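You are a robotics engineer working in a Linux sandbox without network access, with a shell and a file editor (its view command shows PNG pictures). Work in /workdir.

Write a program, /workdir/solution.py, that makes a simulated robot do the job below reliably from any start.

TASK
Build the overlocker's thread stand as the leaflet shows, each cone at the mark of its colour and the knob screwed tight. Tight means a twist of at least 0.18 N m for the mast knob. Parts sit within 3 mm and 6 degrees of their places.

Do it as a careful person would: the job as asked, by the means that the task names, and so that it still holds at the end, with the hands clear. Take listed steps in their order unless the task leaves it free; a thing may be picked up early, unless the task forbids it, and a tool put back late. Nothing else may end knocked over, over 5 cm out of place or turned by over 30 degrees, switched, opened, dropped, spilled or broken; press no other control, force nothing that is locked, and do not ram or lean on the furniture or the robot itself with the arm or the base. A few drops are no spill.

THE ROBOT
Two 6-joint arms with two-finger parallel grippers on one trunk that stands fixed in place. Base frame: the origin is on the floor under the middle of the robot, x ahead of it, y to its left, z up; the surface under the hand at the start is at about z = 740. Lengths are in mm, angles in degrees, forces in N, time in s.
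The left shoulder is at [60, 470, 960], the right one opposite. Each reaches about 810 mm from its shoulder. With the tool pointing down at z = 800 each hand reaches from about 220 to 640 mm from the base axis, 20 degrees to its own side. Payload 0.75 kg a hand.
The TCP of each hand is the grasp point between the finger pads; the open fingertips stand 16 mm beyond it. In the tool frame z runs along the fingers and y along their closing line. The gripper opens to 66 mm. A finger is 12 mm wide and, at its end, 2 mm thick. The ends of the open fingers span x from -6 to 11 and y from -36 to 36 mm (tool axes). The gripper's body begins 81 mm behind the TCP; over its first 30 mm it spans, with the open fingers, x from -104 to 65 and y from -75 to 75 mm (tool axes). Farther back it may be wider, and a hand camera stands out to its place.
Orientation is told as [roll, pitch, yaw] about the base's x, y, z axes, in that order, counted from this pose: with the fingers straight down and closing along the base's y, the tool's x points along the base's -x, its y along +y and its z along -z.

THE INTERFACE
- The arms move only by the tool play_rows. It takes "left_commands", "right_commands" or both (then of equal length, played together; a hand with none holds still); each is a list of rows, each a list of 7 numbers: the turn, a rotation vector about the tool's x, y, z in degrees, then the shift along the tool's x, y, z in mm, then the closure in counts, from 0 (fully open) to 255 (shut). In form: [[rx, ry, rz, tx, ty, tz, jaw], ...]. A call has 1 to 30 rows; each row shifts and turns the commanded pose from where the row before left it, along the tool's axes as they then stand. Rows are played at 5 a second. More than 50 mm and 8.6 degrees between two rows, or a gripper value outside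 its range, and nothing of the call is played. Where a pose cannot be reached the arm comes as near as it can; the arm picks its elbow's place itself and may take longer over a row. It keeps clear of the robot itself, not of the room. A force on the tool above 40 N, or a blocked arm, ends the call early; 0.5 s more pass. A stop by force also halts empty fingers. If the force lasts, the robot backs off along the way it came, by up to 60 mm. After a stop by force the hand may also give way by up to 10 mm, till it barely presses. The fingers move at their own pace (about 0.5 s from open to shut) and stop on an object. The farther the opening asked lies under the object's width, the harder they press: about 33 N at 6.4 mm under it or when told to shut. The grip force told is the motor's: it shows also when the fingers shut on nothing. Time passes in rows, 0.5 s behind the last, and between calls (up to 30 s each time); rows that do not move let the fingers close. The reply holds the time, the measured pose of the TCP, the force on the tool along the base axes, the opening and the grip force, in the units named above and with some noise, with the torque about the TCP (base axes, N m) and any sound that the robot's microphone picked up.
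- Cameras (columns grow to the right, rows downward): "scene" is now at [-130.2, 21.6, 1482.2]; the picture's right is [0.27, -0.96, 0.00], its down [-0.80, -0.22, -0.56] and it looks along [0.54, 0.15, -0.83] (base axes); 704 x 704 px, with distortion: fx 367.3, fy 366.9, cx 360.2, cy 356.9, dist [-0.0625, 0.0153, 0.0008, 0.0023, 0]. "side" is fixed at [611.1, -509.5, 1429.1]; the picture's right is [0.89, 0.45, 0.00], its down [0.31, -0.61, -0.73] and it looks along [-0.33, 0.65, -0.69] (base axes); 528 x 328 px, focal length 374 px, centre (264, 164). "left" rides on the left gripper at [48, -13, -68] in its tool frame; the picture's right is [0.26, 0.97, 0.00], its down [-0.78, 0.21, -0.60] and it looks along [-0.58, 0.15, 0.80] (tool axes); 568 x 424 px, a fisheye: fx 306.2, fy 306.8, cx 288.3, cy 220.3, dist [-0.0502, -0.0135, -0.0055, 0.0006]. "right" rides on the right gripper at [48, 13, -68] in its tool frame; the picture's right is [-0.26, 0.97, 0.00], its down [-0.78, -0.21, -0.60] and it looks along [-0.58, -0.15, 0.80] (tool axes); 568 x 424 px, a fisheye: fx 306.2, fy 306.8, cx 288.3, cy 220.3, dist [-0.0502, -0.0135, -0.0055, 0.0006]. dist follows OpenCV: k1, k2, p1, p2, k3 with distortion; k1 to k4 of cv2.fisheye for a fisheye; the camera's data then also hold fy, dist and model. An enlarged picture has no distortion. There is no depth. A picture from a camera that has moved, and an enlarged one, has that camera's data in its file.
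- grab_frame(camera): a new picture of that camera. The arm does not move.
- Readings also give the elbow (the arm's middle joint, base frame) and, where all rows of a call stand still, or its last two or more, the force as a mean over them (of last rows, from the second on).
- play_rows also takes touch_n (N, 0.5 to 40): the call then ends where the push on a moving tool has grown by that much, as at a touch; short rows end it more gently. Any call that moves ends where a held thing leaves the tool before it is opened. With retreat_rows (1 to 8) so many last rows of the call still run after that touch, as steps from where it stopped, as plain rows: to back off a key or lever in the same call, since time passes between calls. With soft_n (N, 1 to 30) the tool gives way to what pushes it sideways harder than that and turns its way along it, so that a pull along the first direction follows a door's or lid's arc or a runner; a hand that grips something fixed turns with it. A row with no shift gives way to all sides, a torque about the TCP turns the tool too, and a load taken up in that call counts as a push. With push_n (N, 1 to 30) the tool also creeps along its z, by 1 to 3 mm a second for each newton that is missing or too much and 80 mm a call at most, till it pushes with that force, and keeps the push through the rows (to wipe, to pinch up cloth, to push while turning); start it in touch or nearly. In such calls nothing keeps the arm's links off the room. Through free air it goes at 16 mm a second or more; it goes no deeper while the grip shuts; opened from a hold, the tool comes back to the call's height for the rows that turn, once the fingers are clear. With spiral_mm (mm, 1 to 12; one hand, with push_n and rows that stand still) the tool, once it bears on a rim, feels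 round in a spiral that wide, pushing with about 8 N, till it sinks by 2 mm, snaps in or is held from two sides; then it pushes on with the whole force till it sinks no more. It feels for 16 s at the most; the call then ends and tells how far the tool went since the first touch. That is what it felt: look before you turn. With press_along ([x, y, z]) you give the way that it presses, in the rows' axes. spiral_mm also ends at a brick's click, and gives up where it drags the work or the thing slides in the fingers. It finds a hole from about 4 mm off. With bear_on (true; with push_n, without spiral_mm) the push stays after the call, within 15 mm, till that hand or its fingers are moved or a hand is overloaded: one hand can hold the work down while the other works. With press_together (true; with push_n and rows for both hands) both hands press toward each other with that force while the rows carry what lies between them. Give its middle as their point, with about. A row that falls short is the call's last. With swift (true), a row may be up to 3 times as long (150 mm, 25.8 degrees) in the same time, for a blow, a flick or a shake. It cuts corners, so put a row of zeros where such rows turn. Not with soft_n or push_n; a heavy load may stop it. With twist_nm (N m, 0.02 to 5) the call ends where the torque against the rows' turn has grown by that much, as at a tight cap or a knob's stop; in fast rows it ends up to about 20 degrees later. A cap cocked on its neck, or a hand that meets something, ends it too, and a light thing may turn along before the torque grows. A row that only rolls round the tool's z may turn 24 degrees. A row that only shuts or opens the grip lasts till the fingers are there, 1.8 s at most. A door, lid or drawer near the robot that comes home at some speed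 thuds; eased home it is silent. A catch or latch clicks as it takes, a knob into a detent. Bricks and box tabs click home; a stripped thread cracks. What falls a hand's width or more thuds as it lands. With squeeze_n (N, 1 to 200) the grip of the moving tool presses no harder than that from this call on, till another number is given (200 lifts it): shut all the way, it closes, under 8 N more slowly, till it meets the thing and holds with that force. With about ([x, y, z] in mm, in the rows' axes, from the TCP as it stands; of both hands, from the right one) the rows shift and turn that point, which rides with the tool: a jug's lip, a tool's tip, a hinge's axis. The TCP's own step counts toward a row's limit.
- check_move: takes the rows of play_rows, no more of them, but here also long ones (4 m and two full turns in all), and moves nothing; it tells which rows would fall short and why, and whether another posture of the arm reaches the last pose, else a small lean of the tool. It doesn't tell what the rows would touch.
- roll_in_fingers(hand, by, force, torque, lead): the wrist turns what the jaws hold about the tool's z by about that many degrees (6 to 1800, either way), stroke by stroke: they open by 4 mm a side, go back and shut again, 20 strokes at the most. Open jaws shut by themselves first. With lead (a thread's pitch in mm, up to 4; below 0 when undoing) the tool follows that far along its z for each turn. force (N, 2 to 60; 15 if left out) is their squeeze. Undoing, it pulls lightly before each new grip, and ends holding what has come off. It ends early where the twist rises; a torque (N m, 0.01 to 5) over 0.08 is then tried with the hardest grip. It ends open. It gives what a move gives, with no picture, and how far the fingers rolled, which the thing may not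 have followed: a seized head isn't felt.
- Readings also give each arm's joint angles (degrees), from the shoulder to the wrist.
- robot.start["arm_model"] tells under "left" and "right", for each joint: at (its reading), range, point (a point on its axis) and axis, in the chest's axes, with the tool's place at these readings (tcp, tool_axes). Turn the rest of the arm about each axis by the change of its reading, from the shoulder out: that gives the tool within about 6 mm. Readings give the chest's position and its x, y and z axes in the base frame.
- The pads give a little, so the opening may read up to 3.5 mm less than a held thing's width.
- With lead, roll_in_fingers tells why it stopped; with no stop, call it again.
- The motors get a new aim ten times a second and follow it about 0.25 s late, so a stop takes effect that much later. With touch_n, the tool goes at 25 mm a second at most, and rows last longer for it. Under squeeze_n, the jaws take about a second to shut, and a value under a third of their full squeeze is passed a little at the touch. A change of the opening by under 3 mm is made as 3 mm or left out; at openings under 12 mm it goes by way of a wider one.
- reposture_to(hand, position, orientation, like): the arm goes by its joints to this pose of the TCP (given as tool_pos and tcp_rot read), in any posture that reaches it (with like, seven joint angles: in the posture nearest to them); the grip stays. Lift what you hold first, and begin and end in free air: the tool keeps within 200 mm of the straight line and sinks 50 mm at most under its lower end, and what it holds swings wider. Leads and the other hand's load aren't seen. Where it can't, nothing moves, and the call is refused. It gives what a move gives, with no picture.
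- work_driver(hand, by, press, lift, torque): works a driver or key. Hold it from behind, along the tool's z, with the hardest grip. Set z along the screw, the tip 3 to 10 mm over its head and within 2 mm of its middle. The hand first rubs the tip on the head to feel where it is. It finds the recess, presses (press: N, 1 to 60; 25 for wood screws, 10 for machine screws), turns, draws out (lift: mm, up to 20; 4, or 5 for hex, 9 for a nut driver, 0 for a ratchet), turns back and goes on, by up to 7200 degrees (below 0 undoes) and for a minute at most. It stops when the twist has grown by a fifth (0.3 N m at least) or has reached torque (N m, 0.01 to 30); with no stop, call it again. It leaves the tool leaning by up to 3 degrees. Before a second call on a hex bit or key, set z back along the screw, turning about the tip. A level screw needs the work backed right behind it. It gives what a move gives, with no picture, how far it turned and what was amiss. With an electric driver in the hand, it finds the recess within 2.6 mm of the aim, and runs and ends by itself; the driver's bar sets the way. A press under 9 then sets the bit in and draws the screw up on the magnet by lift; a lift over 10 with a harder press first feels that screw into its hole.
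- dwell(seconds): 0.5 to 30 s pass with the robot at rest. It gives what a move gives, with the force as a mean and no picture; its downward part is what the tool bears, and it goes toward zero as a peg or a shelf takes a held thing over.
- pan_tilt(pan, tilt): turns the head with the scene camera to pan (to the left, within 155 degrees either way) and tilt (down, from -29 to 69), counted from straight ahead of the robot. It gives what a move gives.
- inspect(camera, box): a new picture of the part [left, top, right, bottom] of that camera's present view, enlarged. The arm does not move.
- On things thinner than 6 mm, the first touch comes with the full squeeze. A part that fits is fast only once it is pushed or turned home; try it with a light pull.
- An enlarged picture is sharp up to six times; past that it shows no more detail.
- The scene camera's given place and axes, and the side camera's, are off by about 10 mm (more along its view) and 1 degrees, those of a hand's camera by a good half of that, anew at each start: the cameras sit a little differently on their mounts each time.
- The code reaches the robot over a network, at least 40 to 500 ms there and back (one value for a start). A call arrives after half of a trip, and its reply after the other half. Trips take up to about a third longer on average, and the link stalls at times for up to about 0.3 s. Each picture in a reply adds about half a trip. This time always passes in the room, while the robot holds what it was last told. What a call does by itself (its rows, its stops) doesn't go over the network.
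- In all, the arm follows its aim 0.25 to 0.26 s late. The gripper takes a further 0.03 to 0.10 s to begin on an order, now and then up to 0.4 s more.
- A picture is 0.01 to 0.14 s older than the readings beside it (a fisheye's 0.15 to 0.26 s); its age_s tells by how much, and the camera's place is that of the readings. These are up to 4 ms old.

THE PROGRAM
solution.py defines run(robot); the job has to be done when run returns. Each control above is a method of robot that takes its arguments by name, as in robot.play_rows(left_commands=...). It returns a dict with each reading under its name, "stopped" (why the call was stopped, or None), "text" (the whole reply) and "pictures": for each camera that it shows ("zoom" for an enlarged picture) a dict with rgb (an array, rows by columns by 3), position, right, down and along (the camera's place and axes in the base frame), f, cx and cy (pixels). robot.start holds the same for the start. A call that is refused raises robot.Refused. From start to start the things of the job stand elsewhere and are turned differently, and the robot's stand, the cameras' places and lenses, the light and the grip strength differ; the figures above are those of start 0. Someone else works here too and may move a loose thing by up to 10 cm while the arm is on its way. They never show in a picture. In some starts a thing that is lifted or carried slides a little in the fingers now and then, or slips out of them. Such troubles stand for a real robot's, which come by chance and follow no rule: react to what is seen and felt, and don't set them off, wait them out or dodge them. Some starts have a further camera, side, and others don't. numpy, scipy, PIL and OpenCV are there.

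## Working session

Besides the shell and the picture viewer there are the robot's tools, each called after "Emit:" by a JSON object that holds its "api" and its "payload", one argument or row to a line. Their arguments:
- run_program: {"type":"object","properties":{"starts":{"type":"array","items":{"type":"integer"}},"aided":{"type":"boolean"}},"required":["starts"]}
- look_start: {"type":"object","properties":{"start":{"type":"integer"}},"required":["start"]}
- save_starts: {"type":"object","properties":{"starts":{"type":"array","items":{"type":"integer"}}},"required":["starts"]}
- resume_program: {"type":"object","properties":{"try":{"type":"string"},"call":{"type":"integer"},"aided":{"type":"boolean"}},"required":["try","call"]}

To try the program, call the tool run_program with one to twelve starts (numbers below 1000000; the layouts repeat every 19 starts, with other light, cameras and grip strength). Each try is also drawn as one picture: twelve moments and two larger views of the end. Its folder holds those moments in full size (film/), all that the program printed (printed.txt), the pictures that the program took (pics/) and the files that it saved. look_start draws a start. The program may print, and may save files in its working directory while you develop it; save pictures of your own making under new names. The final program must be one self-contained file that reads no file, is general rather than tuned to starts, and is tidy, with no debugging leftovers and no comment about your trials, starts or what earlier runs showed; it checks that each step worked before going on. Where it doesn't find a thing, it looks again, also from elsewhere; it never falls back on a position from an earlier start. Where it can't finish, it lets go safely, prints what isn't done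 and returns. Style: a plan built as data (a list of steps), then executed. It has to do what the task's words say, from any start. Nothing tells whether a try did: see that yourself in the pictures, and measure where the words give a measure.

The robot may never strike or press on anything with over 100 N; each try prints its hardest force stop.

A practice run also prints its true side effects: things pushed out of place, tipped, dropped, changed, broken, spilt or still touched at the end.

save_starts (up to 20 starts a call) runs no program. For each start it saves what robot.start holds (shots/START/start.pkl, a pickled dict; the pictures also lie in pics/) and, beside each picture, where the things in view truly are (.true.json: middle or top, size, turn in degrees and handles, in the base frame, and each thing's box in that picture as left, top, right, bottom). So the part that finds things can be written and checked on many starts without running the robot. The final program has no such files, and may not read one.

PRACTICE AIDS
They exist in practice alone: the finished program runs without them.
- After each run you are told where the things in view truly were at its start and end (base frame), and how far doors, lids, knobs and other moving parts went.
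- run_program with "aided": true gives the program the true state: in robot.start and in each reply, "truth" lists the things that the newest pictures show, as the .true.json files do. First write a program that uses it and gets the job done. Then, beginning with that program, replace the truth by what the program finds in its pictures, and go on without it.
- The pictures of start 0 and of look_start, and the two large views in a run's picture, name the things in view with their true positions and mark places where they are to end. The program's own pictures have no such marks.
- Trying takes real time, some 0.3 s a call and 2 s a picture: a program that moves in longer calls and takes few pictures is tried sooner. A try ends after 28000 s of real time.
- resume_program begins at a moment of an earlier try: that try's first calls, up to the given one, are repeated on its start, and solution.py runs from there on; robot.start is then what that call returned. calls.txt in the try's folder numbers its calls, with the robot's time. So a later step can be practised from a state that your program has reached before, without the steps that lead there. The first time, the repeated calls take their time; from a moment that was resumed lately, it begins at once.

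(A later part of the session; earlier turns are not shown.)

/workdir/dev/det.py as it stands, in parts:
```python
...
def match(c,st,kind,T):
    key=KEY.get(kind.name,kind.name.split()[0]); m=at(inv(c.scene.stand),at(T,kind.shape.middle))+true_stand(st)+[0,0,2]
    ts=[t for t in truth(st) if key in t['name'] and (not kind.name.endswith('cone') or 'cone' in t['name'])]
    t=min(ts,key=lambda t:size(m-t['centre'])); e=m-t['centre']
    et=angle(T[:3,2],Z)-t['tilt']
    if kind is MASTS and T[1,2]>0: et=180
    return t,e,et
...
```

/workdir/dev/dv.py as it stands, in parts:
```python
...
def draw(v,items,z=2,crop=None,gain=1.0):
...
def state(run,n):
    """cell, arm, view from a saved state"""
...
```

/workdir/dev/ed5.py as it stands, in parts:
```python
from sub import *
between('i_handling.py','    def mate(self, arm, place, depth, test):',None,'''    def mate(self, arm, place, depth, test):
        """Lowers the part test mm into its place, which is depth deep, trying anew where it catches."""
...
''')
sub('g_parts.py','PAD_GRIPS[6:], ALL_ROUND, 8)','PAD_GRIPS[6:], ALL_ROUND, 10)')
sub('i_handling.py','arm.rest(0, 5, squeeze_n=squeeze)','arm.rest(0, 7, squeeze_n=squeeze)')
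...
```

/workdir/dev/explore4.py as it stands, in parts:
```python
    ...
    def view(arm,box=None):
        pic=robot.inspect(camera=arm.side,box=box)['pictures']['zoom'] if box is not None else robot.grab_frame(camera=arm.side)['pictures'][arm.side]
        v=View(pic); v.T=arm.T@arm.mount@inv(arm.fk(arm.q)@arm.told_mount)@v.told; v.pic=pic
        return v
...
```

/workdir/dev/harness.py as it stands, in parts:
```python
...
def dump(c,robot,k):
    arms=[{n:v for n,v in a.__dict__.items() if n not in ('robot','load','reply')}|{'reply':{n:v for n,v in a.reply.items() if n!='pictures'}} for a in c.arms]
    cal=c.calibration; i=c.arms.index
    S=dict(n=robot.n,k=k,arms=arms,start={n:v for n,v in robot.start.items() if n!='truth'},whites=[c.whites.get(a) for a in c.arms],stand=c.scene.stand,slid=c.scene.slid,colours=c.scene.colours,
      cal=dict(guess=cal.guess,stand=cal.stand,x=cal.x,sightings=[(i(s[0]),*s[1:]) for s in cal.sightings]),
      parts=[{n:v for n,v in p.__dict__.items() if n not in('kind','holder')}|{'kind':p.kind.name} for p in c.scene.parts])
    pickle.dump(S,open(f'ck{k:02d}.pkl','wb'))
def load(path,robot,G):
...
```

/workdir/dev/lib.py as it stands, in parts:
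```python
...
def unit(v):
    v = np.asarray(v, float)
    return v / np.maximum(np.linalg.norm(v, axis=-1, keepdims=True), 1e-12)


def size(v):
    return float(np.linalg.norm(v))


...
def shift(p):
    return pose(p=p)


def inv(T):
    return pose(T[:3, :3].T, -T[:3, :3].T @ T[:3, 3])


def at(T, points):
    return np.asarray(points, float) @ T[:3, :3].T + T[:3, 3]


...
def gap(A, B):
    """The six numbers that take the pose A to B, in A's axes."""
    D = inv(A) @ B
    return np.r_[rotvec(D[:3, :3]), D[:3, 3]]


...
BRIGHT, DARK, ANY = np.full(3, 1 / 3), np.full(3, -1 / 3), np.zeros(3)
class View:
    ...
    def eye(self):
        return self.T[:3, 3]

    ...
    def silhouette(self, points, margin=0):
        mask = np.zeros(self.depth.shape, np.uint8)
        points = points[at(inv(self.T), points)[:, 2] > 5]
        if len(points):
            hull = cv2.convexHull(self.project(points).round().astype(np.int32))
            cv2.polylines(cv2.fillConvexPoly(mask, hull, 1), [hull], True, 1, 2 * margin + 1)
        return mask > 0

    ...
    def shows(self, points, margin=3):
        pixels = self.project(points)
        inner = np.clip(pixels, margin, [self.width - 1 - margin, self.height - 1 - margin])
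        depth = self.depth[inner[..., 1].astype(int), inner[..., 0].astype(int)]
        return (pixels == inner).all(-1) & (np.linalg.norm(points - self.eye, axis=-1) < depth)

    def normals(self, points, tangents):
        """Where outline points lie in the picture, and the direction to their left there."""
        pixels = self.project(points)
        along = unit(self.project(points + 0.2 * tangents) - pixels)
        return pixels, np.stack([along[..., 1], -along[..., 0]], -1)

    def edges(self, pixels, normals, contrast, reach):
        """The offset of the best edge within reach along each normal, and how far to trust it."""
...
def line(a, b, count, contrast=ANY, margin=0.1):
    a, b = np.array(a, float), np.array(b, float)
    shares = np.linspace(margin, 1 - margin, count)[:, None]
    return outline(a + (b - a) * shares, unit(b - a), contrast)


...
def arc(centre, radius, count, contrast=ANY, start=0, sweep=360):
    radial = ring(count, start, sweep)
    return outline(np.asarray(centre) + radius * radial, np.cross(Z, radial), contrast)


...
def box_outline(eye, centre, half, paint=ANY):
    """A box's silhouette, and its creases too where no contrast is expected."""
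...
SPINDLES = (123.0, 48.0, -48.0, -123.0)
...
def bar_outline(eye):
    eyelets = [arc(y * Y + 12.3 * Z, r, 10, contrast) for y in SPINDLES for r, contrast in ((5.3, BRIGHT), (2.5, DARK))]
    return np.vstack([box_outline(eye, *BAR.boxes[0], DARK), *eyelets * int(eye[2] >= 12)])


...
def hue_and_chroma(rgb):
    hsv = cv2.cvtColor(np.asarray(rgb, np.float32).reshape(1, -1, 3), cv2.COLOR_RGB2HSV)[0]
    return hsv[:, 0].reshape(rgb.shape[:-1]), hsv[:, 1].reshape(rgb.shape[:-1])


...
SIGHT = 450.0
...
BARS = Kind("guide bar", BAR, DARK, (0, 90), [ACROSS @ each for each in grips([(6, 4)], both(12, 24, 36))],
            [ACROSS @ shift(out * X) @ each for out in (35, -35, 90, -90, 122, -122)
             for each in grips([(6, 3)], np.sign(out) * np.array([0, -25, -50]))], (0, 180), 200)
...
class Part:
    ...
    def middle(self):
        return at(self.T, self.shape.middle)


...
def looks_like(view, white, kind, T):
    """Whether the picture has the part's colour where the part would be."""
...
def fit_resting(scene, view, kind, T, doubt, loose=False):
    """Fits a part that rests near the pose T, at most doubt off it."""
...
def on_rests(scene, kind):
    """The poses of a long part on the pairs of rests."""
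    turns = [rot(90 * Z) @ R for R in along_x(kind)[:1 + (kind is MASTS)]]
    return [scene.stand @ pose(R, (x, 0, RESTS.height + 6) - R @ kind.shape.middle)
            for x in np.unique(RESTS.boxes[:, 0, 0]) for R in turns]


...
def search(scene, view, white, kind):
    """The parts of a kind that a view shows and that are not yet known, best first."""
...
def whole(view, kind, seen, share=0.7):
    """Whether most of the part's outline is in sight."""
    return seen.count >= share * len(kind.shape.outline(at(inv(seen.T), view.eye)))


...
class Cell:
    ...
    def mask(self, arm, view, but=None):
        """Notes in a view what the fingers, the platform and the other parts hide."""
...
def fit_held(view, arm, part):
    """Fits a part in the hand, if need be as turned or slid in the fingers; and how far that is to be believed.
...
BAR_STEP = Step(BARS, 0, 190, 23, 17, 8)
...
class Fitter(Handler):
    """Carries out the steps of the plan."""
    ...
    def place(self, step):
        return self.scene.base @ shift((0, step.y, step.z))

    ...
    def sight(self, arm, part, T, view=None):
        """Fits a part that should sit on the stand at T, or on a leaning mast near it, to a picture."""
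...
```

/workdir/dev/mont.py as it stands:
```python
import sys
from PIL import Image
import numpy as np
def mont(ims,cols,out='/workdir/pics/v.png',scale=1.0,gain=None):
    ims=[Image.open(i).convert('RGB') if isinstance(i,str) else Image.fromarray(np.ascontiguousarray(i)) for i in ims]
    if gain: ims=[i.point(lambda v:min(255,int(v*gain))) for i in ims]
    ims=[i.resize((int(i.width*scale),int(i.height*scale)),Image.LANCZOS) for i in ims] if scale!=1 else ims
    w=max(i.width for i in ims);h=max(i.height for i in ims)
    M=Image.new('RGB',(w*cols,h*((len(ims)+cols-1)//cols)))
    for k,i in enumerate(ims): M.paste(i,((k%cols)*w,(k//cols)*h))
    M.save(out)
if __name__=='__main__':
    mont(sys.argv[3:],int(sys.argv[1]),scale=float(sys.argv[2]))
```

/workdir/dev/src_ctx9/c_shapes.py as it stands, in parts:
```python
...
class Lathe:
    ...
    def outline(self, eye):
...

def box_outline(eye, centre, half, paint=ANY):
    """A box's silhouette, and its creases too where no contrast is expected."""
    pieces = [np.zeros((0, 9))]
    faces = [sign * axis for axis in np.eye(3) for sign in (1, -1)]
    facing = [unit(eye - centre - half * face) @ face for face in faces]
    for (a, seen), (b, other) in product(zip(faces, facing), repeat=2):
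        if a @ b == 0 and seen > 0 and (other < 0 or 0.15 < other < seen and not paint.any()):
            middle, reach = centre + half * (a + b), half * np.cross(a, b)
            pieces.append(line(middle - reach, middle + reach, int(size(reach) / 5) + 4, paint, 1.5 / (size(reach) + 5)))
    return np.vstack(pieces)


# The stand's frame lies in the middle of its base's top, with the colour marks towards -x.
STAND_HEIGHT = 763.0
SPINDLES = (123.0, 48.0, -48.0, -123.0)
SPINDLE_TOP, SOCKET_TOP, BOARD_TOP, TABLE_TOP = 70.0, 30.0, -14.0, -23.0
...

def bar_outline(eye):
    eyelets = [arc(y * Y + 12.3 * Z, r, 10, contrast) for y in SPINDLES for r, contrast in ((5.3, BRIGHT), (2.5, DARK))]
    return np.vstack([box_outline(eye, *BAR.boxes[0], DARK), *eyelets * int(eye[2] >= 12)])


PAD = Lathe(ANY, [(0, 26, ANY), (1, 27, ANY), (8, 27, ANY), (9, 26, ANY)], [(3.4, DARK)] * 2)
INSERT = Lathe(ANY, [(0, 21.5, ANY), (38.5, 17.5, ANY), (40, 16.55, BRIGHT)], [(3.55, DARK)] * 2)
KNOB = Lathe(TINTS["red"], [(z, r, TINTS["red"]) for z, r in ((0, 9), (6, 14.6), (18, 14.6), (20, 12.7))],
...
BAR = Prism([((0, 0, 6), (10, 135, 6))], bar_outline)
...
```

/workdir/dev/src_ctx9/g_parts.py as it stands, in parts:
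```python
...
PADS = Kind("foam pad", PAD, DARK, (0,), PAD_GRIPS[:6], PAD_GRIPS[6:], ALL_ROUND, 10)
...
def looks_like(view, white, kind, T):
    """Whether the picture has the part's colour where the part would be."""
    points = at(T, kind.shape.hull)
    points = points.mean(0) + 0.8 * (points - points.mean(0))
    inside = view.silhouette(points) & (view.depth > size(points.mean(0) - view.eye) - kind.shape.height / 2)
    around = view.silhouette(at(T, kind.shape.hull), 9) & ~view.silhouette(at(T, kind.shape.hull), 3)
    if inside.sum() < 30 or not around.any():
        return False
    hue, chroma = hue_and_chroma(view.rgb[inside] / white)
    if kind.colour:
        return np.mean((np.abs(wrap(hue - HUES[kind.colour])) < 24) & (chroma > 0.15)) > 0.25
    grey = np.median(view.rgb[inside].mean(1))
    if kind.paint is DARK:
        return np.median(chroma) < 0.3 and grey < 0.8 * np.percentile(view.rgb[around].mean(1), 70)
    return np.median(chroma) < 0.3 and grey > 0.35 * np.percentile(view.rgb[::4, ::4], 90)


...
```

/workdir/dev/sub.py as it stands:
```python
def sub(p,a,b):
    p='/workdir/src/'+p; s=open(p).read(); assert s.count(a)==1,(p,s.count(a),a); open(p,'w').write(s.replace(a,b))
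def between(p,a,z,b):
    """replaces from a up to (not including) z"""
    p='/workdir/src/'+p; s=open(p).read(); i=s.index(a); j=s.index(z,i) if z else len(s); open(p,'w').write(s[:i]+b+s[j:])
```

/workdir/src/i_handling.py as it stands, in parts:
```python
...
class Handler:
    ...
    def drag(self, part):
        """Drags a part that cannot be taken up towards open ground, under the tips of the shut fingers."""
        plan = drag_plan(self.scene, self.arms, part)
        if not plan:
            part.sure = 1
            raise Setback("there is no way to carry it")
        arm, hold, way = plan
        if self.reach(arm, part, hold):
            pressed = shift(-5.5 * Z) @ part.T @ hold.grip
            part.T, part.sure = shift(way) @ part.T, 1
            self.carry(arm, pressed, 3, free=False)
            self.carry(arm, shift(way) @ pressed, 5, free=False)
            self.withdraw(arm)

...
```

```bash
cd /workdir/dev; grep -n -A4 "def bar_details" src_ctx8/c_shapes.py; cat > t61.py <<'E'
from dv import *
import re,sys
data=[]
for d in sorted(glob.glob('/workdir/runs/029_*')+glob.glob('/workdir/runs/030_*')):
    run=d.split('/')[-1]
    for l in open(d+'/notes.txt'):
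        if 'picked True guide bar' in l or 'DRAG' in l: break
        m=re.match(r'\d+ observe (\d+) ',l)
        if not m: continue
        n=int(m[1]); c,a,v=state(run,n)
        bar=[p for p in c.scene.parts if p.kind is BARS][0]
        T=on_rests(c.scene,BARS)[0]
        c.mask(a,v,bar)
        if size(at(T,BAR.middle)-v.eye)>SIGHT: continue
        s=fit_resting(c.scene,v,BARS,T,5)
        if whole(v,BARS,s,0.6): data.append((run,n))
pickle.dump(data,open('barviews.pkl','wb')); print(len(data))
E
python3 t61.py; cat > t62.py <<'E'
from dv import *
data=pickle.load(open('barviews.pkl','rb')); R=[]
for run,n in data:
    c,a,v=state(run,n); bar=[p for p in c.scene.parts if p.kind is BARS][0]; c.mask(a,v,bar)
    T=on_rests(c.scene,BARS)[0]; s=fit_resting(c.scene,v,BARS,T,5)
    rows=BAR.outline(at(inv(s.T),v.eye)); P=at(s.T,rows[:,:3]); ok=v.shows(P)
    px,nm=v.normals(P,rows[:,3:6]@s.T[:3,:3].T); off,w=v.edges(px,nm,rows[:,6:],3.2)
    hit=(np.abs(off)<2)&(w>0.1); N=len(rows)-80
    grp=np.r_[np.zeros(N),np.tile(np.repeat([1,2],10),4)]
    dist=np.linalg.norm(P-v.eye,axis=1)
    R.append((size(at(T,BAR.middle)-v.eye),s.score,*[hit[ok&(grp==g)].mean() for g in (0,1,2)],looks_like(v,c.whites[a],BARS,s.T),s.count/len(rows)))
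R=np.array(R)
for lo,hi in((0,150),(150,250),(250,300),(300,350),(350,400),(400,450)):
    S=R[(R[:,0]>lo)&(R[:,0]<=hi)]
    if len(S): print(lo,len(S),'mean',S.mean(0)[1:],'min',S.min(0)[1:],'p10',np.percentile(S,10,axis=0)[1:])
E
python3 t62.py
```

```text
146:def bar_details(eye):
147-    if eye[2] < 12:
148-        return np.zeros((0, 9))
149-    eyelets = [arc(y * Y + 12.3 * Z, r, 10, contrast) for y in SPINDLES for r, contrast in ((5.3, BRIGHT), (2.5, DARK))]
150-    return np.vstack(eyelets)
162
0 2 mean [0.84 0.67 1.   1.   1.   0.67] min [0.83 0.65 1.   1.   1.   0.65] p10 [0.83 0.65 1.   1.   1.   0.65]
150 50 mean [0.81 0.65 1.   0.92 0.7  0.86] min [0.65 0.3  1.   0.72 0.   0.7 ] p10 [0.7  0.48 1.   0.8  0.   0.71]
250 68 mean [0.86 0.74 1.   0.99 1.   0.88] min [0.66 0.33 1.   0.73 1.   0.65] p10 [0.8  0.61 1.   1.   1.   0.72]
300 15 mean [0.85 0.73 1.   0.93 0.93 0.94] min [0.6  0.37 1.   0.68 0.   0.61] p10 [0.72 0.45 1.   0.86 1.   0.77]
350 25 mean [0.71 0.43 1.   0.97 0.6  0.78] min [0.58 0.18 1.   0.85 0.   0.7 ] p10 [0.6  0.22 1.   0.9  0.   0.72]
400 2 mean [0.78 0.57 1.   1.   1.   0.75] min [0.77 0.56 1.   1.   1.   0.75] p10 [0.77 0.56 1.   1.   1.   0.75]
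```

```bash
cd /workdir/dev; cat > t63.py <<'E'
from dv import *
import sys, lib
data=pickle.load(open('barviews.pkl','rb'))
def eyel(z,sign): return [arc(y*Y+z*Z,r,10,sign*contrast) for y in SPINDLES for r,contrast in ((5.3,BRIGHT),(2.5,DARK))]
def v0(eye): return bar_outline(eye)
def v1(eye): return np.vstack([box_outline(eye,*BAR.boxes[0],DARK),*(eyel(12.3,1) if eye[2]>6 else eyel(-.3,-1))])
def v2(eye): return np.vstack([box_outline(eye,*BAR.boxes[0],ANY),*(eyel(12.3,1) if eye[2]>6 else eyel(-.3,-1))])
for name in sys.argv[1:]:
    BAR.outline=globals()[name]; R=[]
    for run,n in data:
        c,a,v=state(run,n); bar=[p for p in c.scene.parts if p.kind is BARS][0]; c.mask(a,v,bar)
        T=on_rests(c.scene,BARS)[0]; s=fit_resting(c.scene,v,BARS,T,5)
        bar.T=None; bar.sure=0; c.mask(a,v)
        F=list(search(c.scene,v,c.whites[a],BARS)); 
        err=lambda f:size(at(f.T,BAR.middle)-at(T,BAR.middle))>8 or abs(f.T[2,2])<.9
        res=0 if not F else (-1 if err(F[0]) else 1)
        R.append((s.score,size((at(s.T,BAR.middle)-at(T,BAR.middle))),looks_like(v,c.whites[a],BARS,s.T),res,max([f.score for f in F if err(f)],default=0)))
        if res<0: print('  false',run,n,at(inv(c.scene.stand),at(F[0].T,BAR.middle)),round(F[0].T[2,2],2),round(F[0].score,2),F[0].count,'true',round(s.score,2))
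    R=np.array(R); print(name,'score p0/10/50',np.percentile(R[:,0],(0,10,50)),'>.78',(R[:,0]>.78).mean(),'err',R[:,1].mean(),'alike',R[:,2].mean(),'found',(R[:,3]>0).sum(),'false',(R[:,3]<0).sum(),'any false',(R[:,4]>0).sum())
E
(python3 t63.py v0 v1 > o1.txt & python3 t63.py v2 > o2.txt; wait); cat o1.txt o2.txt
```

```text
Still running in the background as job /tmp/bash_jobs.1000/549395fd0111 (pid 11937).
```

```bash
cd /workdir/dev; cat o1.txt o2.txt; ps aux | grep t63 | head; echo $OMP_NUM_THREADS; nproc
```

```text
v2 score p0/10/50 [0.76 0.85 0.96] >.78 0.9938271604938271 err 1.0709072567760962 alike 0.8271604938271605 found 127 false 0 any false 0
agent    12167  0.0  0.0   4320  2684 ?        S    03:13   0:00 grep t63

2
```

```bash
cd /workdir/dev; kill 11941; cat w.py; ls ../runs | tr '\n' ' ' | cut -c1-3000; grep -l "guide bar 0 .* from .*" ../runs/*/notes.txt | wc -l;  grep -H "guide bar:found.*\]/\(8\|9\)[0-9]" ../runs/02[0-8]*/notes.txt | sed 's/.*runs.//; s/observe \([0-9]*\).*guide bar:found/obs \1 /' | cut -c1-90 | head -40
```

```text
"""notes and truth between two times: python3 w.py 018_start126 180 240 [truth name filter]"""
import sys,re
run,a,b=sys.argv[1],float(sys.argv[2]),float(sys.argv[3]); f=sys.argv[4] if len(sys.argv)>4 else ''; W=int(sys.argv[5]) if len(sys.argv)>5 else 170
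out=[];t=0
for l in open(f'/workdir/runs/{run}/notes.txt'):
    if l[0].isdigit() and a<=int(l.split()[0])<=b and '!!' not in l:
        l=re.sub(r' +',' ',l.rstrip()).replace('[ ','[').replace('the commanded pose is now the measured one','').replace('centring ','').replace('foam ','')
        l=re.sub(r"scores \[(.*?)\]",lambda m:'sc '+' '.join(m[1].replace("'",'').split(', ')[-2:]),l)
        if not re.fullmatch(r'\d+ observe \d+ \w+',l): out.append((int(l.split()[0]),l[:W]))
for l in open(f'/workdir/runs/{run}/truth.txt'):
    t=t if 'None' in l.split()[1] else float(l.split()[1][2:])
    m=[x for x in re.findall(r'\w+\.\w+\[.*?\]/\d+',l) if f in x]
    if a<=t<=b and m: out.append((round(t)-0.1,'      T '+' '.join(m).replace(', ',',')))
last=''
for t,l in sorted(out,key=lambda x:x[0]): print(l,end='' if 0 else '\n')
002_start0 003_start0 004_start10 004_start6 004_start9 005_start0 006_start1 006_start10 006_start12 006_start13 006_start3 006_start9 007_start0 007_start1 008_start0 008_start1 009_start0 009_start1 010_start0 010_start22 010_start29 010_start9 011_start9 012_start9 013_start9 014_start9 015_start9 016_start114 016_start116 016_start117 016_start120 016_start122 016_start123 016_start124 016_start126 017_start116 017_start126 018_start114 018_start116 018_start124 018_start126 018_start136 018_start137 018_start138 018_start139 018_start140 018_start141 018_start146 018_start147 019_start140 020_start141 020_start147 021_start136 021_start147 022_start115 022_start116 022_start124 022_start125 022_start126 022_start129 022_start130 022_start131 022_start132 022_start136 022_start139 022_start147 023_start132 024_start153 024_start154 024_start156 024_start158 024_start160 024_start163 024_start165 024_start167 025_start1000 025_start1001 025_start1002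 025_start1003 025_start1004 025_start1005 025_start1006 025_start1007 025_start1008 025_start1009 025_start1010 025_start1011 026_start1010 026_start174 027_start175 027_start176 027_start177 027_start178 027_start179 027_start180 027_start181 027_start182 027_start183 027_start184 027_start185 027_start186 028_start176 028_start177 028_start179 028_start180 028_start181 028_start184 029_start187 029_start188 029_start189 029_start190 029_start191 029_start192 029_start193 029_start194 029_start195 029_start196 029_start197 029_start198 030_start199 030_start200 030_start201 030_start202 030_start203 030_start204 030_start205 030_start206 030_start207 030_start208 030_start209 030_start225 
69
022_start115/notes.txt:73 obs 14 [-177.    0.    1.]/0 centring insert:found[-131. -152.  
022_start116/notes.txt:68 obs 14 [-177.    0.    1.]/0 centring insert:found[-189. -299.  
022_start124/notes.txt:72 obs 14 [-177.   -0.    2.]/0 centring insert:found[-115. -300.  
022_start126/notes.txt:71 obs 14 [-177.    0.    2.]/0 mast:found[-104.   -2.    2.]/90
022_start129/notes.txt:87 obs 14 [-177.    0.    1.]/0 mast:found[-104.   -2.    2.]/90
022_start130/notes.txt:69 obs 14 [-177.    0.    1.]/0 centring insert:found[-189. -214.  
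022_start131/notes.txt:78 obs 14 [-177.    0.    2.]/0 mast:found[-104.   -2.    1.]/90
022_start132/notes.txt:70 obs 14 [-177.    0.    2.]/0 mast:found[-104.   -2.    2.]/90
024_start153/notes.txt:69 obs 14 [-177.   -0.    2.]/0 centring insert:found[-131. -152.  
024_start154/notes.txt:74 obs 14 [-177.    0.    1.]/0 mast:found[-104.   -3.    1.]/90
024_start156/notes.txt:70 obs 14 [-177.   -0.    2.]/0 centring insert:found[-127. -237.  
024_start160/notes.txt:74 obs 14 [-177.    0.    2.]/0 centring insert:found[  35. -227.  
024_start163/notes.txt:3422 obs 648 [-166.    1.    8.]/89 mast:found[-31.  75.   8.]/87
024_start163/notes.txt:3538 obs 663 [-163.   -8.    7.]/90
024_start165/notes.txt:84 obs 14 [-177.    0.    2.]/0 mast:found[-105.   -3.    2.]/90
024_start167/notes.txt:72 obs 14 [-177.    0.    1.]/0 centring insert:found[-190. -215.  
024_start167/notes.txt:118 obs 20 [-160.    4.    6.]/89
024_start167/notes.txt:914 obs 100 [-137.    7.   -6.]/90
024_start167/notes.txt:999 obs 110 [-138.    8.   -4.]/89
024_start167/notes.txt:1038 obs 114 [-225.  239.   -5.]/87
024_start167/notes.txt:1183 obs 131 [100. -92.  -3.]/84
026_start1010/notes.txt:68 obs 14 [-177.   -0.    2.]/0 centring insert:found[-190. -216. 
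026_start1010/notes.txt:96 obs 17 [-158.   16.    5.]/89
026_start174/notes.txt:81 obs 14 [-177.    0.    2.]/0 centring insert:found[-190. -215.  
027_start175/notes.txt:65 obs 14 [-177.   -0.    2.]/0 centring insert:found[ -47. -241.  
027_start176/notes.txt:72 obs 15 [-177.    0.    1.]/0 centring insert:found[-190. -215.  
027_start178/notes.txt:78 obs 17 [-177.   -0.    2.]/0 mast:found[-104.   -3.    2.]/90
027_start179/notes.txt:68 obs 14 [-177.    0.    2.]/0 centring insert:found[  35. -227.  
027_start179/notes.txt:1039 obs 128 [-256. -451.  -13.]/91
027_start181/notes.txt:77 obs 14 [-177.   -0.    2.]/0 mast:found[-104.   -2.    2.]/90
027_start183/notes.txt:72 obs 14 [-177.    0.    2.]/0 mast:found[-105.   -3.    2.]/90
027_start183/notes.txt:109 obs 17 [-159.   11.    5.]/89
027_start184/notes.txt:62 obs 14 [-177.    0.    2.]/0 mast:found[-104.   -2.    2.]/90
027_start185/notes.txt:93 obs 14 [-177.    0.    1.]/0 centring insert:found[-115. -215.  
028_start176/notes.txt:72 obs 15 [-177.    0.    1.]/0 centring insert:found[-190. -215.  
028_start179/notes.txt:68 obs 14 [-177.    0.    2.]/0 centring insert:found[  35. -227.  
028_start181/notes.txt:77 obs 14 [-177.    0.    2.]/0 mast:found[-104.   -2.    2.]/90
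028_start184/notes.txt:62 obs 14 [-177.    0.    2.]/0 mast:found[-104.   -2.    1.]/90
```

```bash
cd /workdir/runs; for d in 01[6-9]* 02[0-46-9]* 030*; do s=$(grep -o "t=[0-9.]* \|gui.bar\[[^]]*\]/[0-9]*" $d/truth.txt 2>/dev/null | awk '/^t=/{t=$0} /^gui/{l=t $0 $2 $3} END{print l}'); echo "$d $s"; done | grep -v ", 959\]" | grep -v "765\]/0" | grep gui | cut -c1-100; grep -o "t=[0-9.]* \|gui.bar\[[^]]*\]/[0-9]*" 024_start163/truth.txt | awk '/^t=/{t=$0} /^gui/{print t $0}' | tail -5; ls 024_start163/ov | tail -3
```

```text
016_start123 t=1260.7 gui.bar[507, 155, 965]/0155,965]/0
018_start114 t=941.6 gui.bar[407, 205, 960]/0205,960]/0
018_start137 t=1056.5 gui.bar[458, 155, 960]/0155,960]/0
018_start138 t=1149.7 gui.bar[407, 205, 960]/0205,960]/0
018_start141 t=1024.2 gui.bar[457, 255, 960]/0255,960]/0
022_start116 t=1064.8 gui.bar[408, 205, 962]/0205,962]/0
022_start124 t=1241.2 gui.bar[408, 105, 960]/0105,960]/0
022_start125 t=691.1 gui.bar[336, 277, 755]/180277,755]/180
022_start130 t=803.5 gui.bar[408, 206, 963]/0206,963]/0
022_start139 t=945.3 gui.bar[408, 305, 961]/0305,961]/0
022_start147 t=995.3 gui.bar[444, 155, 960]/4155,960]/4
024_start167 t=867.1 gui.bar[269, 212, 759]/90212,759]/90
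027_start176 t=1108.9 gui.bar[407, 206, 960]/0206,960]/0
027_start179 t=799.2 gui.bar[456, 255, 883]/0255,883]/0
027_start180 t=1227.1 gui.bar[506, 157, 960]/1157,960]/1
027_start181 t=1436.8 gui.bar[408, 105, 961]/0105,961]/0
027_start186 t=907.9 gui.bar[406, 205, 960]/0205,960]/0
028_start176 t=836.0 gui.bar[407, 205, 961]/0205,961]/0
028_start177 t=1100.8 gui.bar[408, 306, 962]/0306,962]/0
028_start179 t=890.6 gui.bar[442, 250, 960]/5250,960]/5
028_start181 t=972.4 gui.bar[408, 105, 961]/0105,961]/0
029_start188 t=992.9 gui.bar[456, 306, 960]/1306,960]/1
029_start192 t=853.5 gui.bar[406, 204, 962]/0204,962]/0
029_start193 t=840.8 gui.bar[408, 305, 960]/0305,960]/0
029_start198 t=827.0 gui.bar[458, 255, 960]/0255,960]/0
030_start199 t=1144.9 gui.bar[507, 154, 961]/0154,961]/0
030_start200 t=1056.1 gui.bar[407, 105, 961]/0105,961]/0
030_start201 t=1053.9 gui.bar[407, 305, 960]/0305,960]/0
030_start202 t=1309.4 gui.bar[406, 204, 961]/0204,961]/0
030_start205 t=917.8 gui.bar[407, 204, 960]/0204,960]/0
030_start206 t=1183.0 gui.bar[407, 205, 961]/0205,961]/0
030_start208 t=906.8 gui.bar[407, 255, 960]/0255,960]/0
030_start209 t=830.3 gui.bar[205, 210, 761]/3210,761]/3
t=1.3 gui.bar[230, 305, 765]/0
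t=1115.8 gui.bar[231, 305, 765]/0
t=2345.1 gui.bar[232, 304, 765]/0
795.pkl
795_held.jpg
start.pkl
```

```bash
cd /workdir/dev; cat > t64.py <<'E'
from dv import *
import sys,re,time
def eyel(z,sign): return [arc(y*Y+z*Z,r,10,sign*contrast) for y in SPINDLES for r,contrast in ((5.3,BRIGHT),(2.5,DARK))]
def v0(eye): return bar_outline(eye)
def v2(eye): return np.vstack([box_outline(eye,*BAR.boxes[0],ANY),*(eyel(12.3,1) if eye[2]>6 else eyel(-.3,-1))])
sets=(('024_start167',870,1100,(269,212,759)),('022_start125',692,900,(336,277,755)),('030_start209',832,1100,(205,210,761)))
ims=[]
for run,t0,t1,true in sets:
    k=0
    for l in open(f'/workdir/runs/{run}/notes.txt'):
        m=re.match(r'(\d+) observe (\d+) ',l)
        if not m or not t0<int(m[1])<t1: continue
        n=int(m[2]); c,a,v=state(run,n); bar=[p for p in c.scene.parts if p.kind is BARS][0]
        if bar.holder: continue
        bar.T=None; bar.sure=0; c.mask(a,v)
        if size(np.array(true)-v.eye)>SIGHT or v.shows(np.array(true)+np.outer((-100,0,100),Y)).sum()<2: continue
        k+=1
        if k>6: break
        out=[];items=[]
        for name in ('v0','v2'):
            BAR.outline=globals()[name]
            F=list(search(c.scene,v,c.whites[a],BARS))
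            out.append([(at(f.T,BAR.middle)-true).round(),round(f.T[2,2],1),round(f.score,2)] if F and (f:=F[0]) else None)
        print(run,n,out,flush=True)
        ims.append(draw(v,[(BAR.outline,F[0].T)] if F else [],1))
pickle.dump(ims,open('ims.pkl','wb'))
E
time python3 t64.py
```

```text
024_start167 99 [None, [array([-0., -2.,  2.]), np.float64(0.0), 0.82]]
024_start167 100 [[array([-0., -2.,  1.]), np.float64(0.0), 0.95], [array([-0., -2.,  1.]), np.float64(0.0), 0.88]]
024_start167 101 [None, [array([-0., -2.,  0.]), np.float64(-0.0), 0.87]]
024_start167 102 [None, None]
024_start167 106 [None, None]
024_start167 110 [[array([ 0., -1.,  3.]), np.float64(0.0), 0.98], [array([ 0., -1.,  2.]), np.float64(-0.0), 0.87]]
022_start125 88 [[array([ 3., -4.,  0.]), np.float64(1.0), 0.99], [array([ 2., -4.,  0.]), np.float64(1.0), 0.86]]
022_start125 89 [None, [array([ 3., -4.,  1.]), np.float64(1.0), 0.98]]
022_start125 90 [[array([ 2., -4.,  0.]), np.float64(1.0), 0.89], [array([ 2., -4.,  0.]), np.float64(1.0), 0.93]]
022_start125 91 [[array([ 3., -4.,  0.]), np.float64(1.0), 0.9], [array([ 3., -4.,  0.]), np.float64(1.0), 0.95]]
022_start125 92 [[array([ 2., -4.,  0.]), np.float64(1.0), 0.91], [array([ 2., -4.,  0.]), np.float64(1.0), 0.96]]
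022_start125 93 [[array([ 2., -4.,  0.]), np.float64(1.0), 0.89], [array([ 2., -4.,  0.]), np.float64(1.0), 0.95]]
030_start209 88 [[array([-1.,  1.,  2.]), np.float64(1.0), 0.82], [array([-2.,  1.,  2.]), np.float64(1.0), 0.99]]
030_start209 89 [[array([-1.,  0.,  1.]), np.float64(1.0), 0.86], [array([-2.,  0.,  1.]), np.float64(1.0), 0.99]]
030_start209 90 [None, None]
030_start209 91 [None, None]
030_start209 93 [None, None]
030_start209 102 [None, None]
real	1m57.149s
user	1m59.327s
sys	0m2.365s
```

```bash
cd /workdir/dev; sed -n '316,322p' ../runs/030_start209/notes.txt | cut -c1-250; cat > t65.py <<'E'
from dv import *
ims=[]
for n in (88,89,90,91,93,102):
    c,a,v=state('030_start209',n); bar=[p for p in c.scene.parts if p.kind is BARS][0]
    print(n,bar.sure,None if bar.T is None else (bar.middle.round(),bar.T[2,2].round(1)),v.eye.round())
    c.mask(a,v,bar)
    ims.append(draw(v,[(BAR.outline,bar.T)] if bar.T is not None else [],1))
Image.fromarray(np.vstack([np.hstack(ims[:3]),np.hstack(ims[3:])])).save('/workdir/pics/v.png')
E
python3 t65.py
```

```text
830     slide 5 by 60 err [-0.2  0.6 -0.2] q [ 1  0  0 -3  0  2] F [ 9 -3 -8]
832     slide 8 by 20 err [ 0.7 -0.7 -0.4] q [ 3  0 -2 -3 -2  4] F [-1 -1 -9]
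834 DRAG [-57.9  16.2  -0.6]
839 observe 88 left
845 observe 89 left
849 observe 90 left
863 observe 91 right
88 1 (array([190., 240., 765.]), np.float64(0.3)) [ 176.  260. 1051.]
89 1 (array([190., 239., 765.]), np.float64(0.3)) [ 181.  214. 1018.]
90 0 None [ 255.  177. 1037.]
91 0 None [ 266.  -72. 1034.]
93 0 None [ 322.  435. 1041.]
102 0 None [ 294.  206. 1001.]
```

View /workdir/pics/v.png

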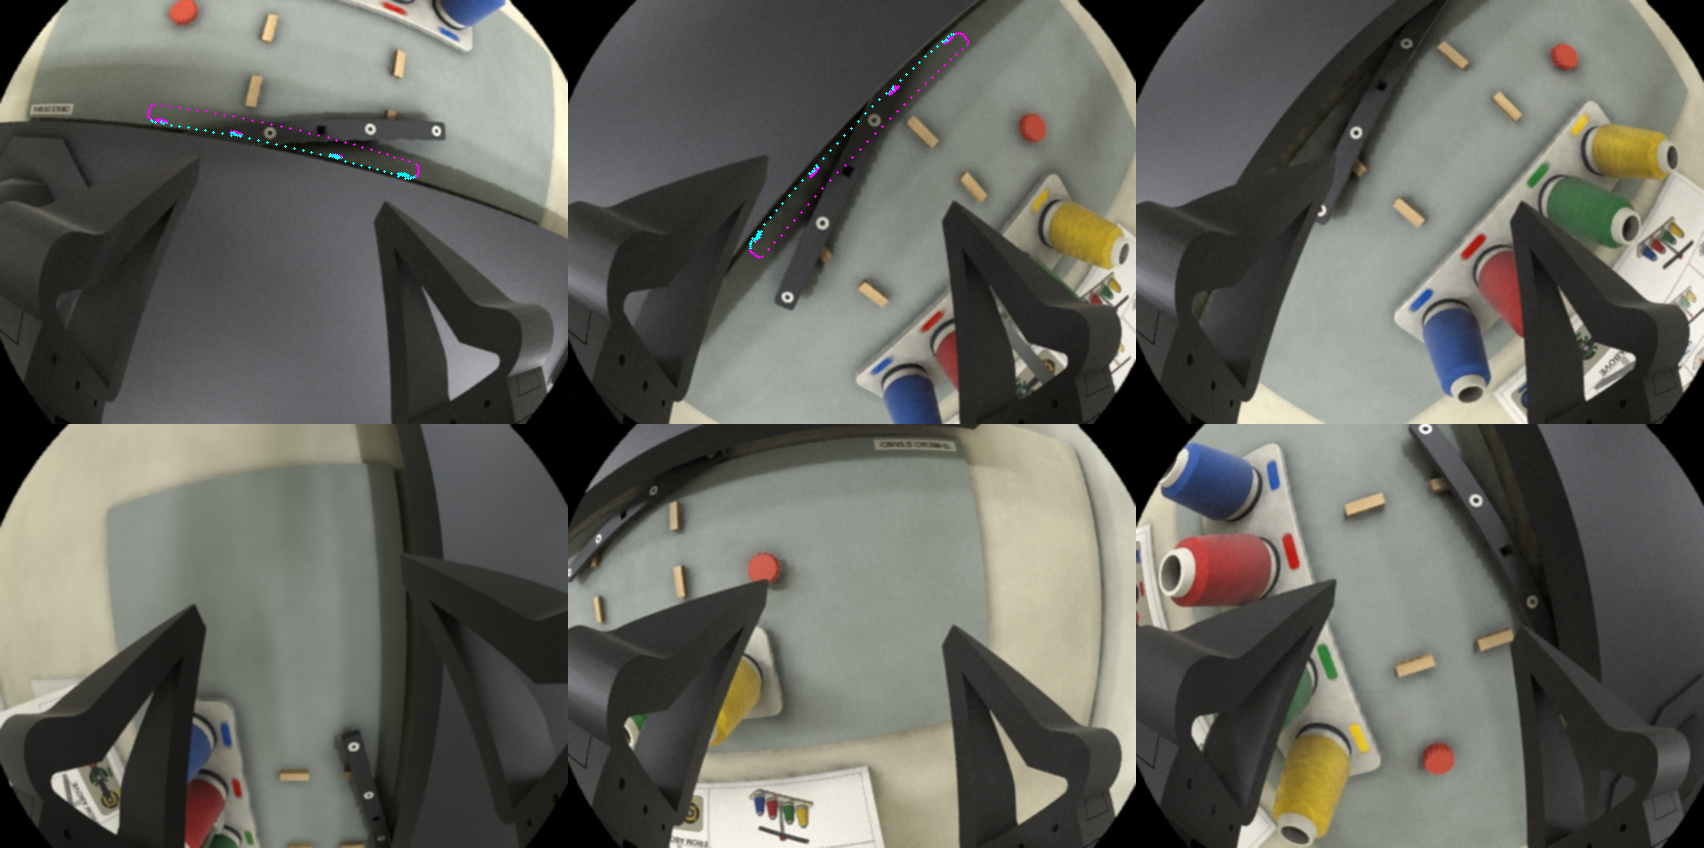

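```bash
cd /workdir/dev; cat > t66.py <<'E'
from dv import *
import sys,re,time,lib
def eyel(z,sign): return [arc(y*Y+z*Z,r,10,sign*contrast) for y in SPINDLES for r,contrast in ((5.3,BRIGHT),(2.5,DARK))]
def v0(eye): return np.vstack([box_outline(eye,*BAR.boxes[0],DARK),*eyel(12.3,1)*int(eye[2]>=12)])
def v2(eye): return np.vstack([box_outline(eye,*BAR.boxes[0],ANY),*(eyel(12.3,1) if eye[2]>6 else eyel(-.3,-1))])
H=[];S=[]
for d in sorted(glob.glob('/workdir/runs/029_*')+glob.glob('/workdir/runs/030_*')):
    run=d.split('/')[-1]
    for l in open(d+'/notes.txt'):
        m=re.match(r'(\d+) (measure|sight) (\d+) guide bar',l)
        if not m: continue
        n=int(m[3]); c,a,v=state(run,n); bar=[p for p in c.scene.parts if p.kind is BARS][0]; r=[]
        for f in (v0,v2):
            BAR.outline=f
            if m[2]=='measure':
                c.mask(a,v,bar); b,s=fit_held(v,a,bar)
            else:
                F=Fitter(c); s=F.sight(a,bar,F.place(BAR_STEP),v)
            r.append(s)
        (H if m[2]=='measure' else S).append([r[0].score,r[1].score,*gap(r[0].T,r[1].T)])
        if size(gap(r[0].T,r[1].T))>1.5: print(run,n,m[2],round(r[0].score,2),round(r[1].score,2),gap(r[0].T,r[1].T))
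for A in (np.array(H),np.array(S)): print(len(A),'mean',A.mean(0),'std',A.std(0),'min',A.min(0)[:2])
# colour test
R=[]
for run,n in pickle.load(open('barviews.pkl','rb')):
    c,a,v=state(run,n); bar=[p for p in c.scene.parts if p.kind is BARS][0]; c.mask(a,v,bar)
    T=fit_resting(c.scene,v,BARS,on_rests(c.scene,BARS)[0],5).T
    points=at(T,BAR.hull); points=points.mean(0)+0.8*(points-points.mean(0))
    inside=v.silhouette(points)&(v.depth>size(points.mean(0)-v.eye)-6)
    around=v.silhouette(at(T,BAR.hull),9)&~v.silhouette(at(T,BAR.hull),3)
    hue,ch=hue_and_chroma(v.rgb[inside]/c.whites[a])
    R.append((np.median(ch),np.median(v.rgb[inside].mean(1))/np.percentile(v.rgb[around].mean(1),70)))
print(np.percentile(R,(0,10,50,80,90,97,100),axis=0).T)
E
time python3 t66.py
```

```text
029_start195 111 sight 0.98 0.98 [-0.33 -1.41  0.04  0.47  0.07  0.75]
029_start196 97 sight 0.91 1.0 [-1.15  0.21 -0.08 -0.12  5.53  0.78]
64 mean [ 0.98  0.99 -0.01 -0.02  0.    0.01 -0.    0.01] std [0.03 0.01 0.02 0.06 0.01 0.02 0.01 0.03] min [0.92 0.96]
121 mean [ 0.9   0.92  0.    0.09  0.01 -0.01  0.06  0.12] std [0.24 0.25 0.16 0.44 0.03 0.13 0.5  0.19] min [0. 0.]
[[0.03 0.07 0.09 0.1  0.1  0.11 0.12]
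 [0.38 0.47 0.57 0.78 0.83 0.86 1.24]]
real	0m28.214s
user	0m27.966s
sys	0m0.284s
```

```bash
cd /workdir/dev; python3 - <<'E'
from sub import *
between('c_shapes.py','def bar_outline','\n\nPAD = ','''def bar_outline(eye):
    """The bar with its eyelets, which show on both faces."""
    facing = np.sign(eye[2] - 6)
    eyelets = [arc((0, y, 6 + 6.3 * facing), radius, 10, facing * contrast)
               for y in SPINDLES for radius, contrast in ((5.3, BRIGHT), (2.5, DARK))]
    return np.vstack([box_outline(eye, *BAR.boxes[0]), *eyelets])
''')
between('c_shapes.py','def box_outline','\n\n# The stand','''def box_outline(eye, centre, half):
    """A box's silhouette and its creases."""
    pieces = [np.zeros((0, 9))]
    faces = [sign * axis for axis in np.eye(3) for sign in (1, -1)]
    facing = [unit(eye - centre - half * face) @ face for face in faces]
    for (a, seen), (b, other) in product(zip(faces, facing), repeat=2):
        if a @ b == 0 and seen > 0 and (other < 0 or 0.15 < other < seen):
            middle, reach = centre + half * (a + b), half * np.cross(a, b)
            pieces.append(line(middle - reach, middle + reach, int(size(reach) / 5) + 4, ANY, 1.5 / (size(reach) + 5)))
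    return np.vstack(pieces)
''')
sub('g_parts.py','''        return np.median(chroma) < 0.3 and grey < 0.8 * np.percentile(view.rgb[around].mean(1), 70)
''','''        limit = (0.8 if kind is PADS else 0.92) * np.percentile(view.rgb[around].mean(1), 70)
        return np.median(chroma) < 0.3 and grey < limit
''')
sub('i_handling.py','part.T, part.sure = shift(way) @ part.T, 1','part.T, part.sure = shift(way) @ part.T, 0')
E
grep -n "box_outline" ../src/*.py; cat ../src/f_scene.py; python3 build.py devrun.py
```

```text
../src/c_shapes.py:73:def box_outline(eye, centre, half):
../src/c_shapes.py:140:    shaft = box_outline(eye, 96 * Z, np.array([5.95, 5.95, 94]))
../src/c_shapes.py:141:    tenon = box_outline(eye, 194.8 * Z, np.array([3.9, 3.9, 4.8]))
../src/c_shapes.py:155:    return np.vstack([box_outline(eye, *BAR.boxes[0]), *eyelets])
# ---------------------------------------------------------------- the scene

FAR = 40.0


class Scene:
    """Where the stand and the parts are, and how much room that leaves."""

    def __init__(self, stand, colours):
        self.stand, self.colours, self.parts = stand, colours, []
        self.slid = np.eye(4)

    @property
    def base(self):
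        """The pose of the stand's base, which may have slid on the board."""
        return self.stand @ self.slid

    def move_to(self, stand):
        """Takes a better estimate of the stand's pose; the parts go along."""
        for part in self.known():
            part.T = stand @ inv(self.stand) @ part.T
        self.stand = stand

    def fixtures(self):
        return [(POSTS, self.base), (RESTS, self.stand), (WALL, self.stand), (LEAFLET, self.stand @ LEAFLET_POSE), *ROBOT]

    def known(self, but=None):
        return [part for part in self.parts if part.T is not None and not part.holder and part is not but]

    def things(self, but=None):
        return self.fixtures() + [(part.shape, part.T) for part in self.known(but)]

    def ground(self):
        return [(GROUND, self.stand)]


def room(balls, things):
    """How far each set of balls (x, y, z, radius) keeps off the things, up to FAR."""
    centres, radii = balls[..., :3], balls[..., 3]
    least = np.full(radii.shape, FAR)
    low, high = centres.reshape(-1, 3).min(0), centres.reshape(-1, 3).max(0)
    for shape, T in things:
        middle = at(T, shape.middle)
        if size(middle - np.clip(middle, low, high)) < size(shape.half) + radii.max() + FAR:
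            local = at(inv(T), centres)
            near = (np.abs(local - shape.middle) - shape.half).max(-1) < radii + FAR
            least[near] = np.minimum(least[near], shape.distance(local[near]) - radii[near])
    return least.min(-1)


def tool_turn(yaw, tilt=0):
    """The tool pointing down, turned by yaw and leant about its closing line, away from its camera."""
    return rot(yaw * Z) @ rot((180 - tilt) * Y)


def strain(arm, q):
    """How awkward a posture is."""
    return (max(0, 55 - q[2]) / 12) ** 2 + (max(0, 40 - q[4]) / 12) ** 2 + (q[3] / 80) ** 2 + (q[5] / 150) ** 2


def raised(arm, q, lift):
    """The posture with the tool as it is but higher, and drawn in as far as the reach needs."""
    _, wrist, T = arm.skeleton(q)
    reach = wrist + lift * Z - arm.shoulder
    reach[:2] *= min(1, np.sqrt(max(570 ** 2 - reach[2] ** 2, 1)) / size(reach[:2]))
    higher = arm.ik(shift(arm.shoulder + reach - wrist) @ T)
    return higher if higher is not None and np.abs(higher - q).max() < 90 else q - [0, lift / 8, 0, 0, 0, 0]


def route(scene, arm, goal, margin=30.0):
    """The lowest way to a posture, as a list of postures, that keeps well clear of everything between its ends."""
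    gripper, things = gripper_balls(max(arm.width, arm.opening)), scene.things() + scene.ground()
    if arm.load:
        gripper = np.vstack([gripper, as_balls(at(arm.load.held, arm.load.shape.skin))])

    def clear(postures):
        return room(np.array([arm.balls(q, gripper) for q in postures]), things)

    def places(postures):
        return np.array([arm.fk(q)[:3, 3] for q in postures])

    ends = [arm.joints, goal]
    tight, ways = clear(ends) - 2, []
    for lifts in sorted(product((0, 35, 70, 120, 180, 250), repeat=2), key=sum):
        stops = [ends[0], *[raised(arm, q, lift) for q, lift in zip(ends, lifts) if lift], goal]
        postures = [q for a, b in zip(stops, stops[1:]) for q in arm.sweep(a, b, 14)]
        away, free = np.linalg.norm(places(postures)[:, None] - places(ends), axis=-1), clear(postures)
        lack = np.maximum(np.minimum((tight + 0.3 * away).min(1), margin) - free, 0)
        if free.min() >= min(*tight, 5):
            ways.append((lack @ lack + sum(lifts) / 3, stops[1:]))
        if ways and min(cost for cost, _ in ways) <= sum(lifts) / 3:
            break
    if not ways:
        raise Setback(f"the {arm.side} arm has no clear way")
    return min(ways, key=lambda way: way[0])[1]


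def vantage(scene, arm, target, distance, tried=(), floor=0):
    """A posture from which the hand's camera sees a point, turned unlike those tried; or None."""
    sight = arm.mount[:3, :3] @ unit([0, -0.27, 1])
    gripper, things = gripper_balls(OPEN), scene.things() + scene.ground()
    options = []
    for yaw, tilt in grid(range(0, 360, 20), (-25, -10, 5, 20, 35)):
        R = tool_turn(yaw, tilt)
        T = pose(R, target - R @ (distance * sight + arm.mount[:3, 3]))
        q = arm.ik(T)
        if q is not None and T[2, 3] > floor:
            alike = sum(6 * np.exp(-(size(gap(T, arm.fk(other))[:3]) / 55) ** 2) for other in tried)
            travel = np.abs(q - arm.joints).max() / 120
            options.append((strain(arm, q) + (angle(R @ sight, -Z) / 28) ** 2 + alike + travel, q))
    for _, q in sorted(options, key=lambda option: option[0]):
        if room(arm.balls(q, gripper), things) > 25:
            return q
    return None
```

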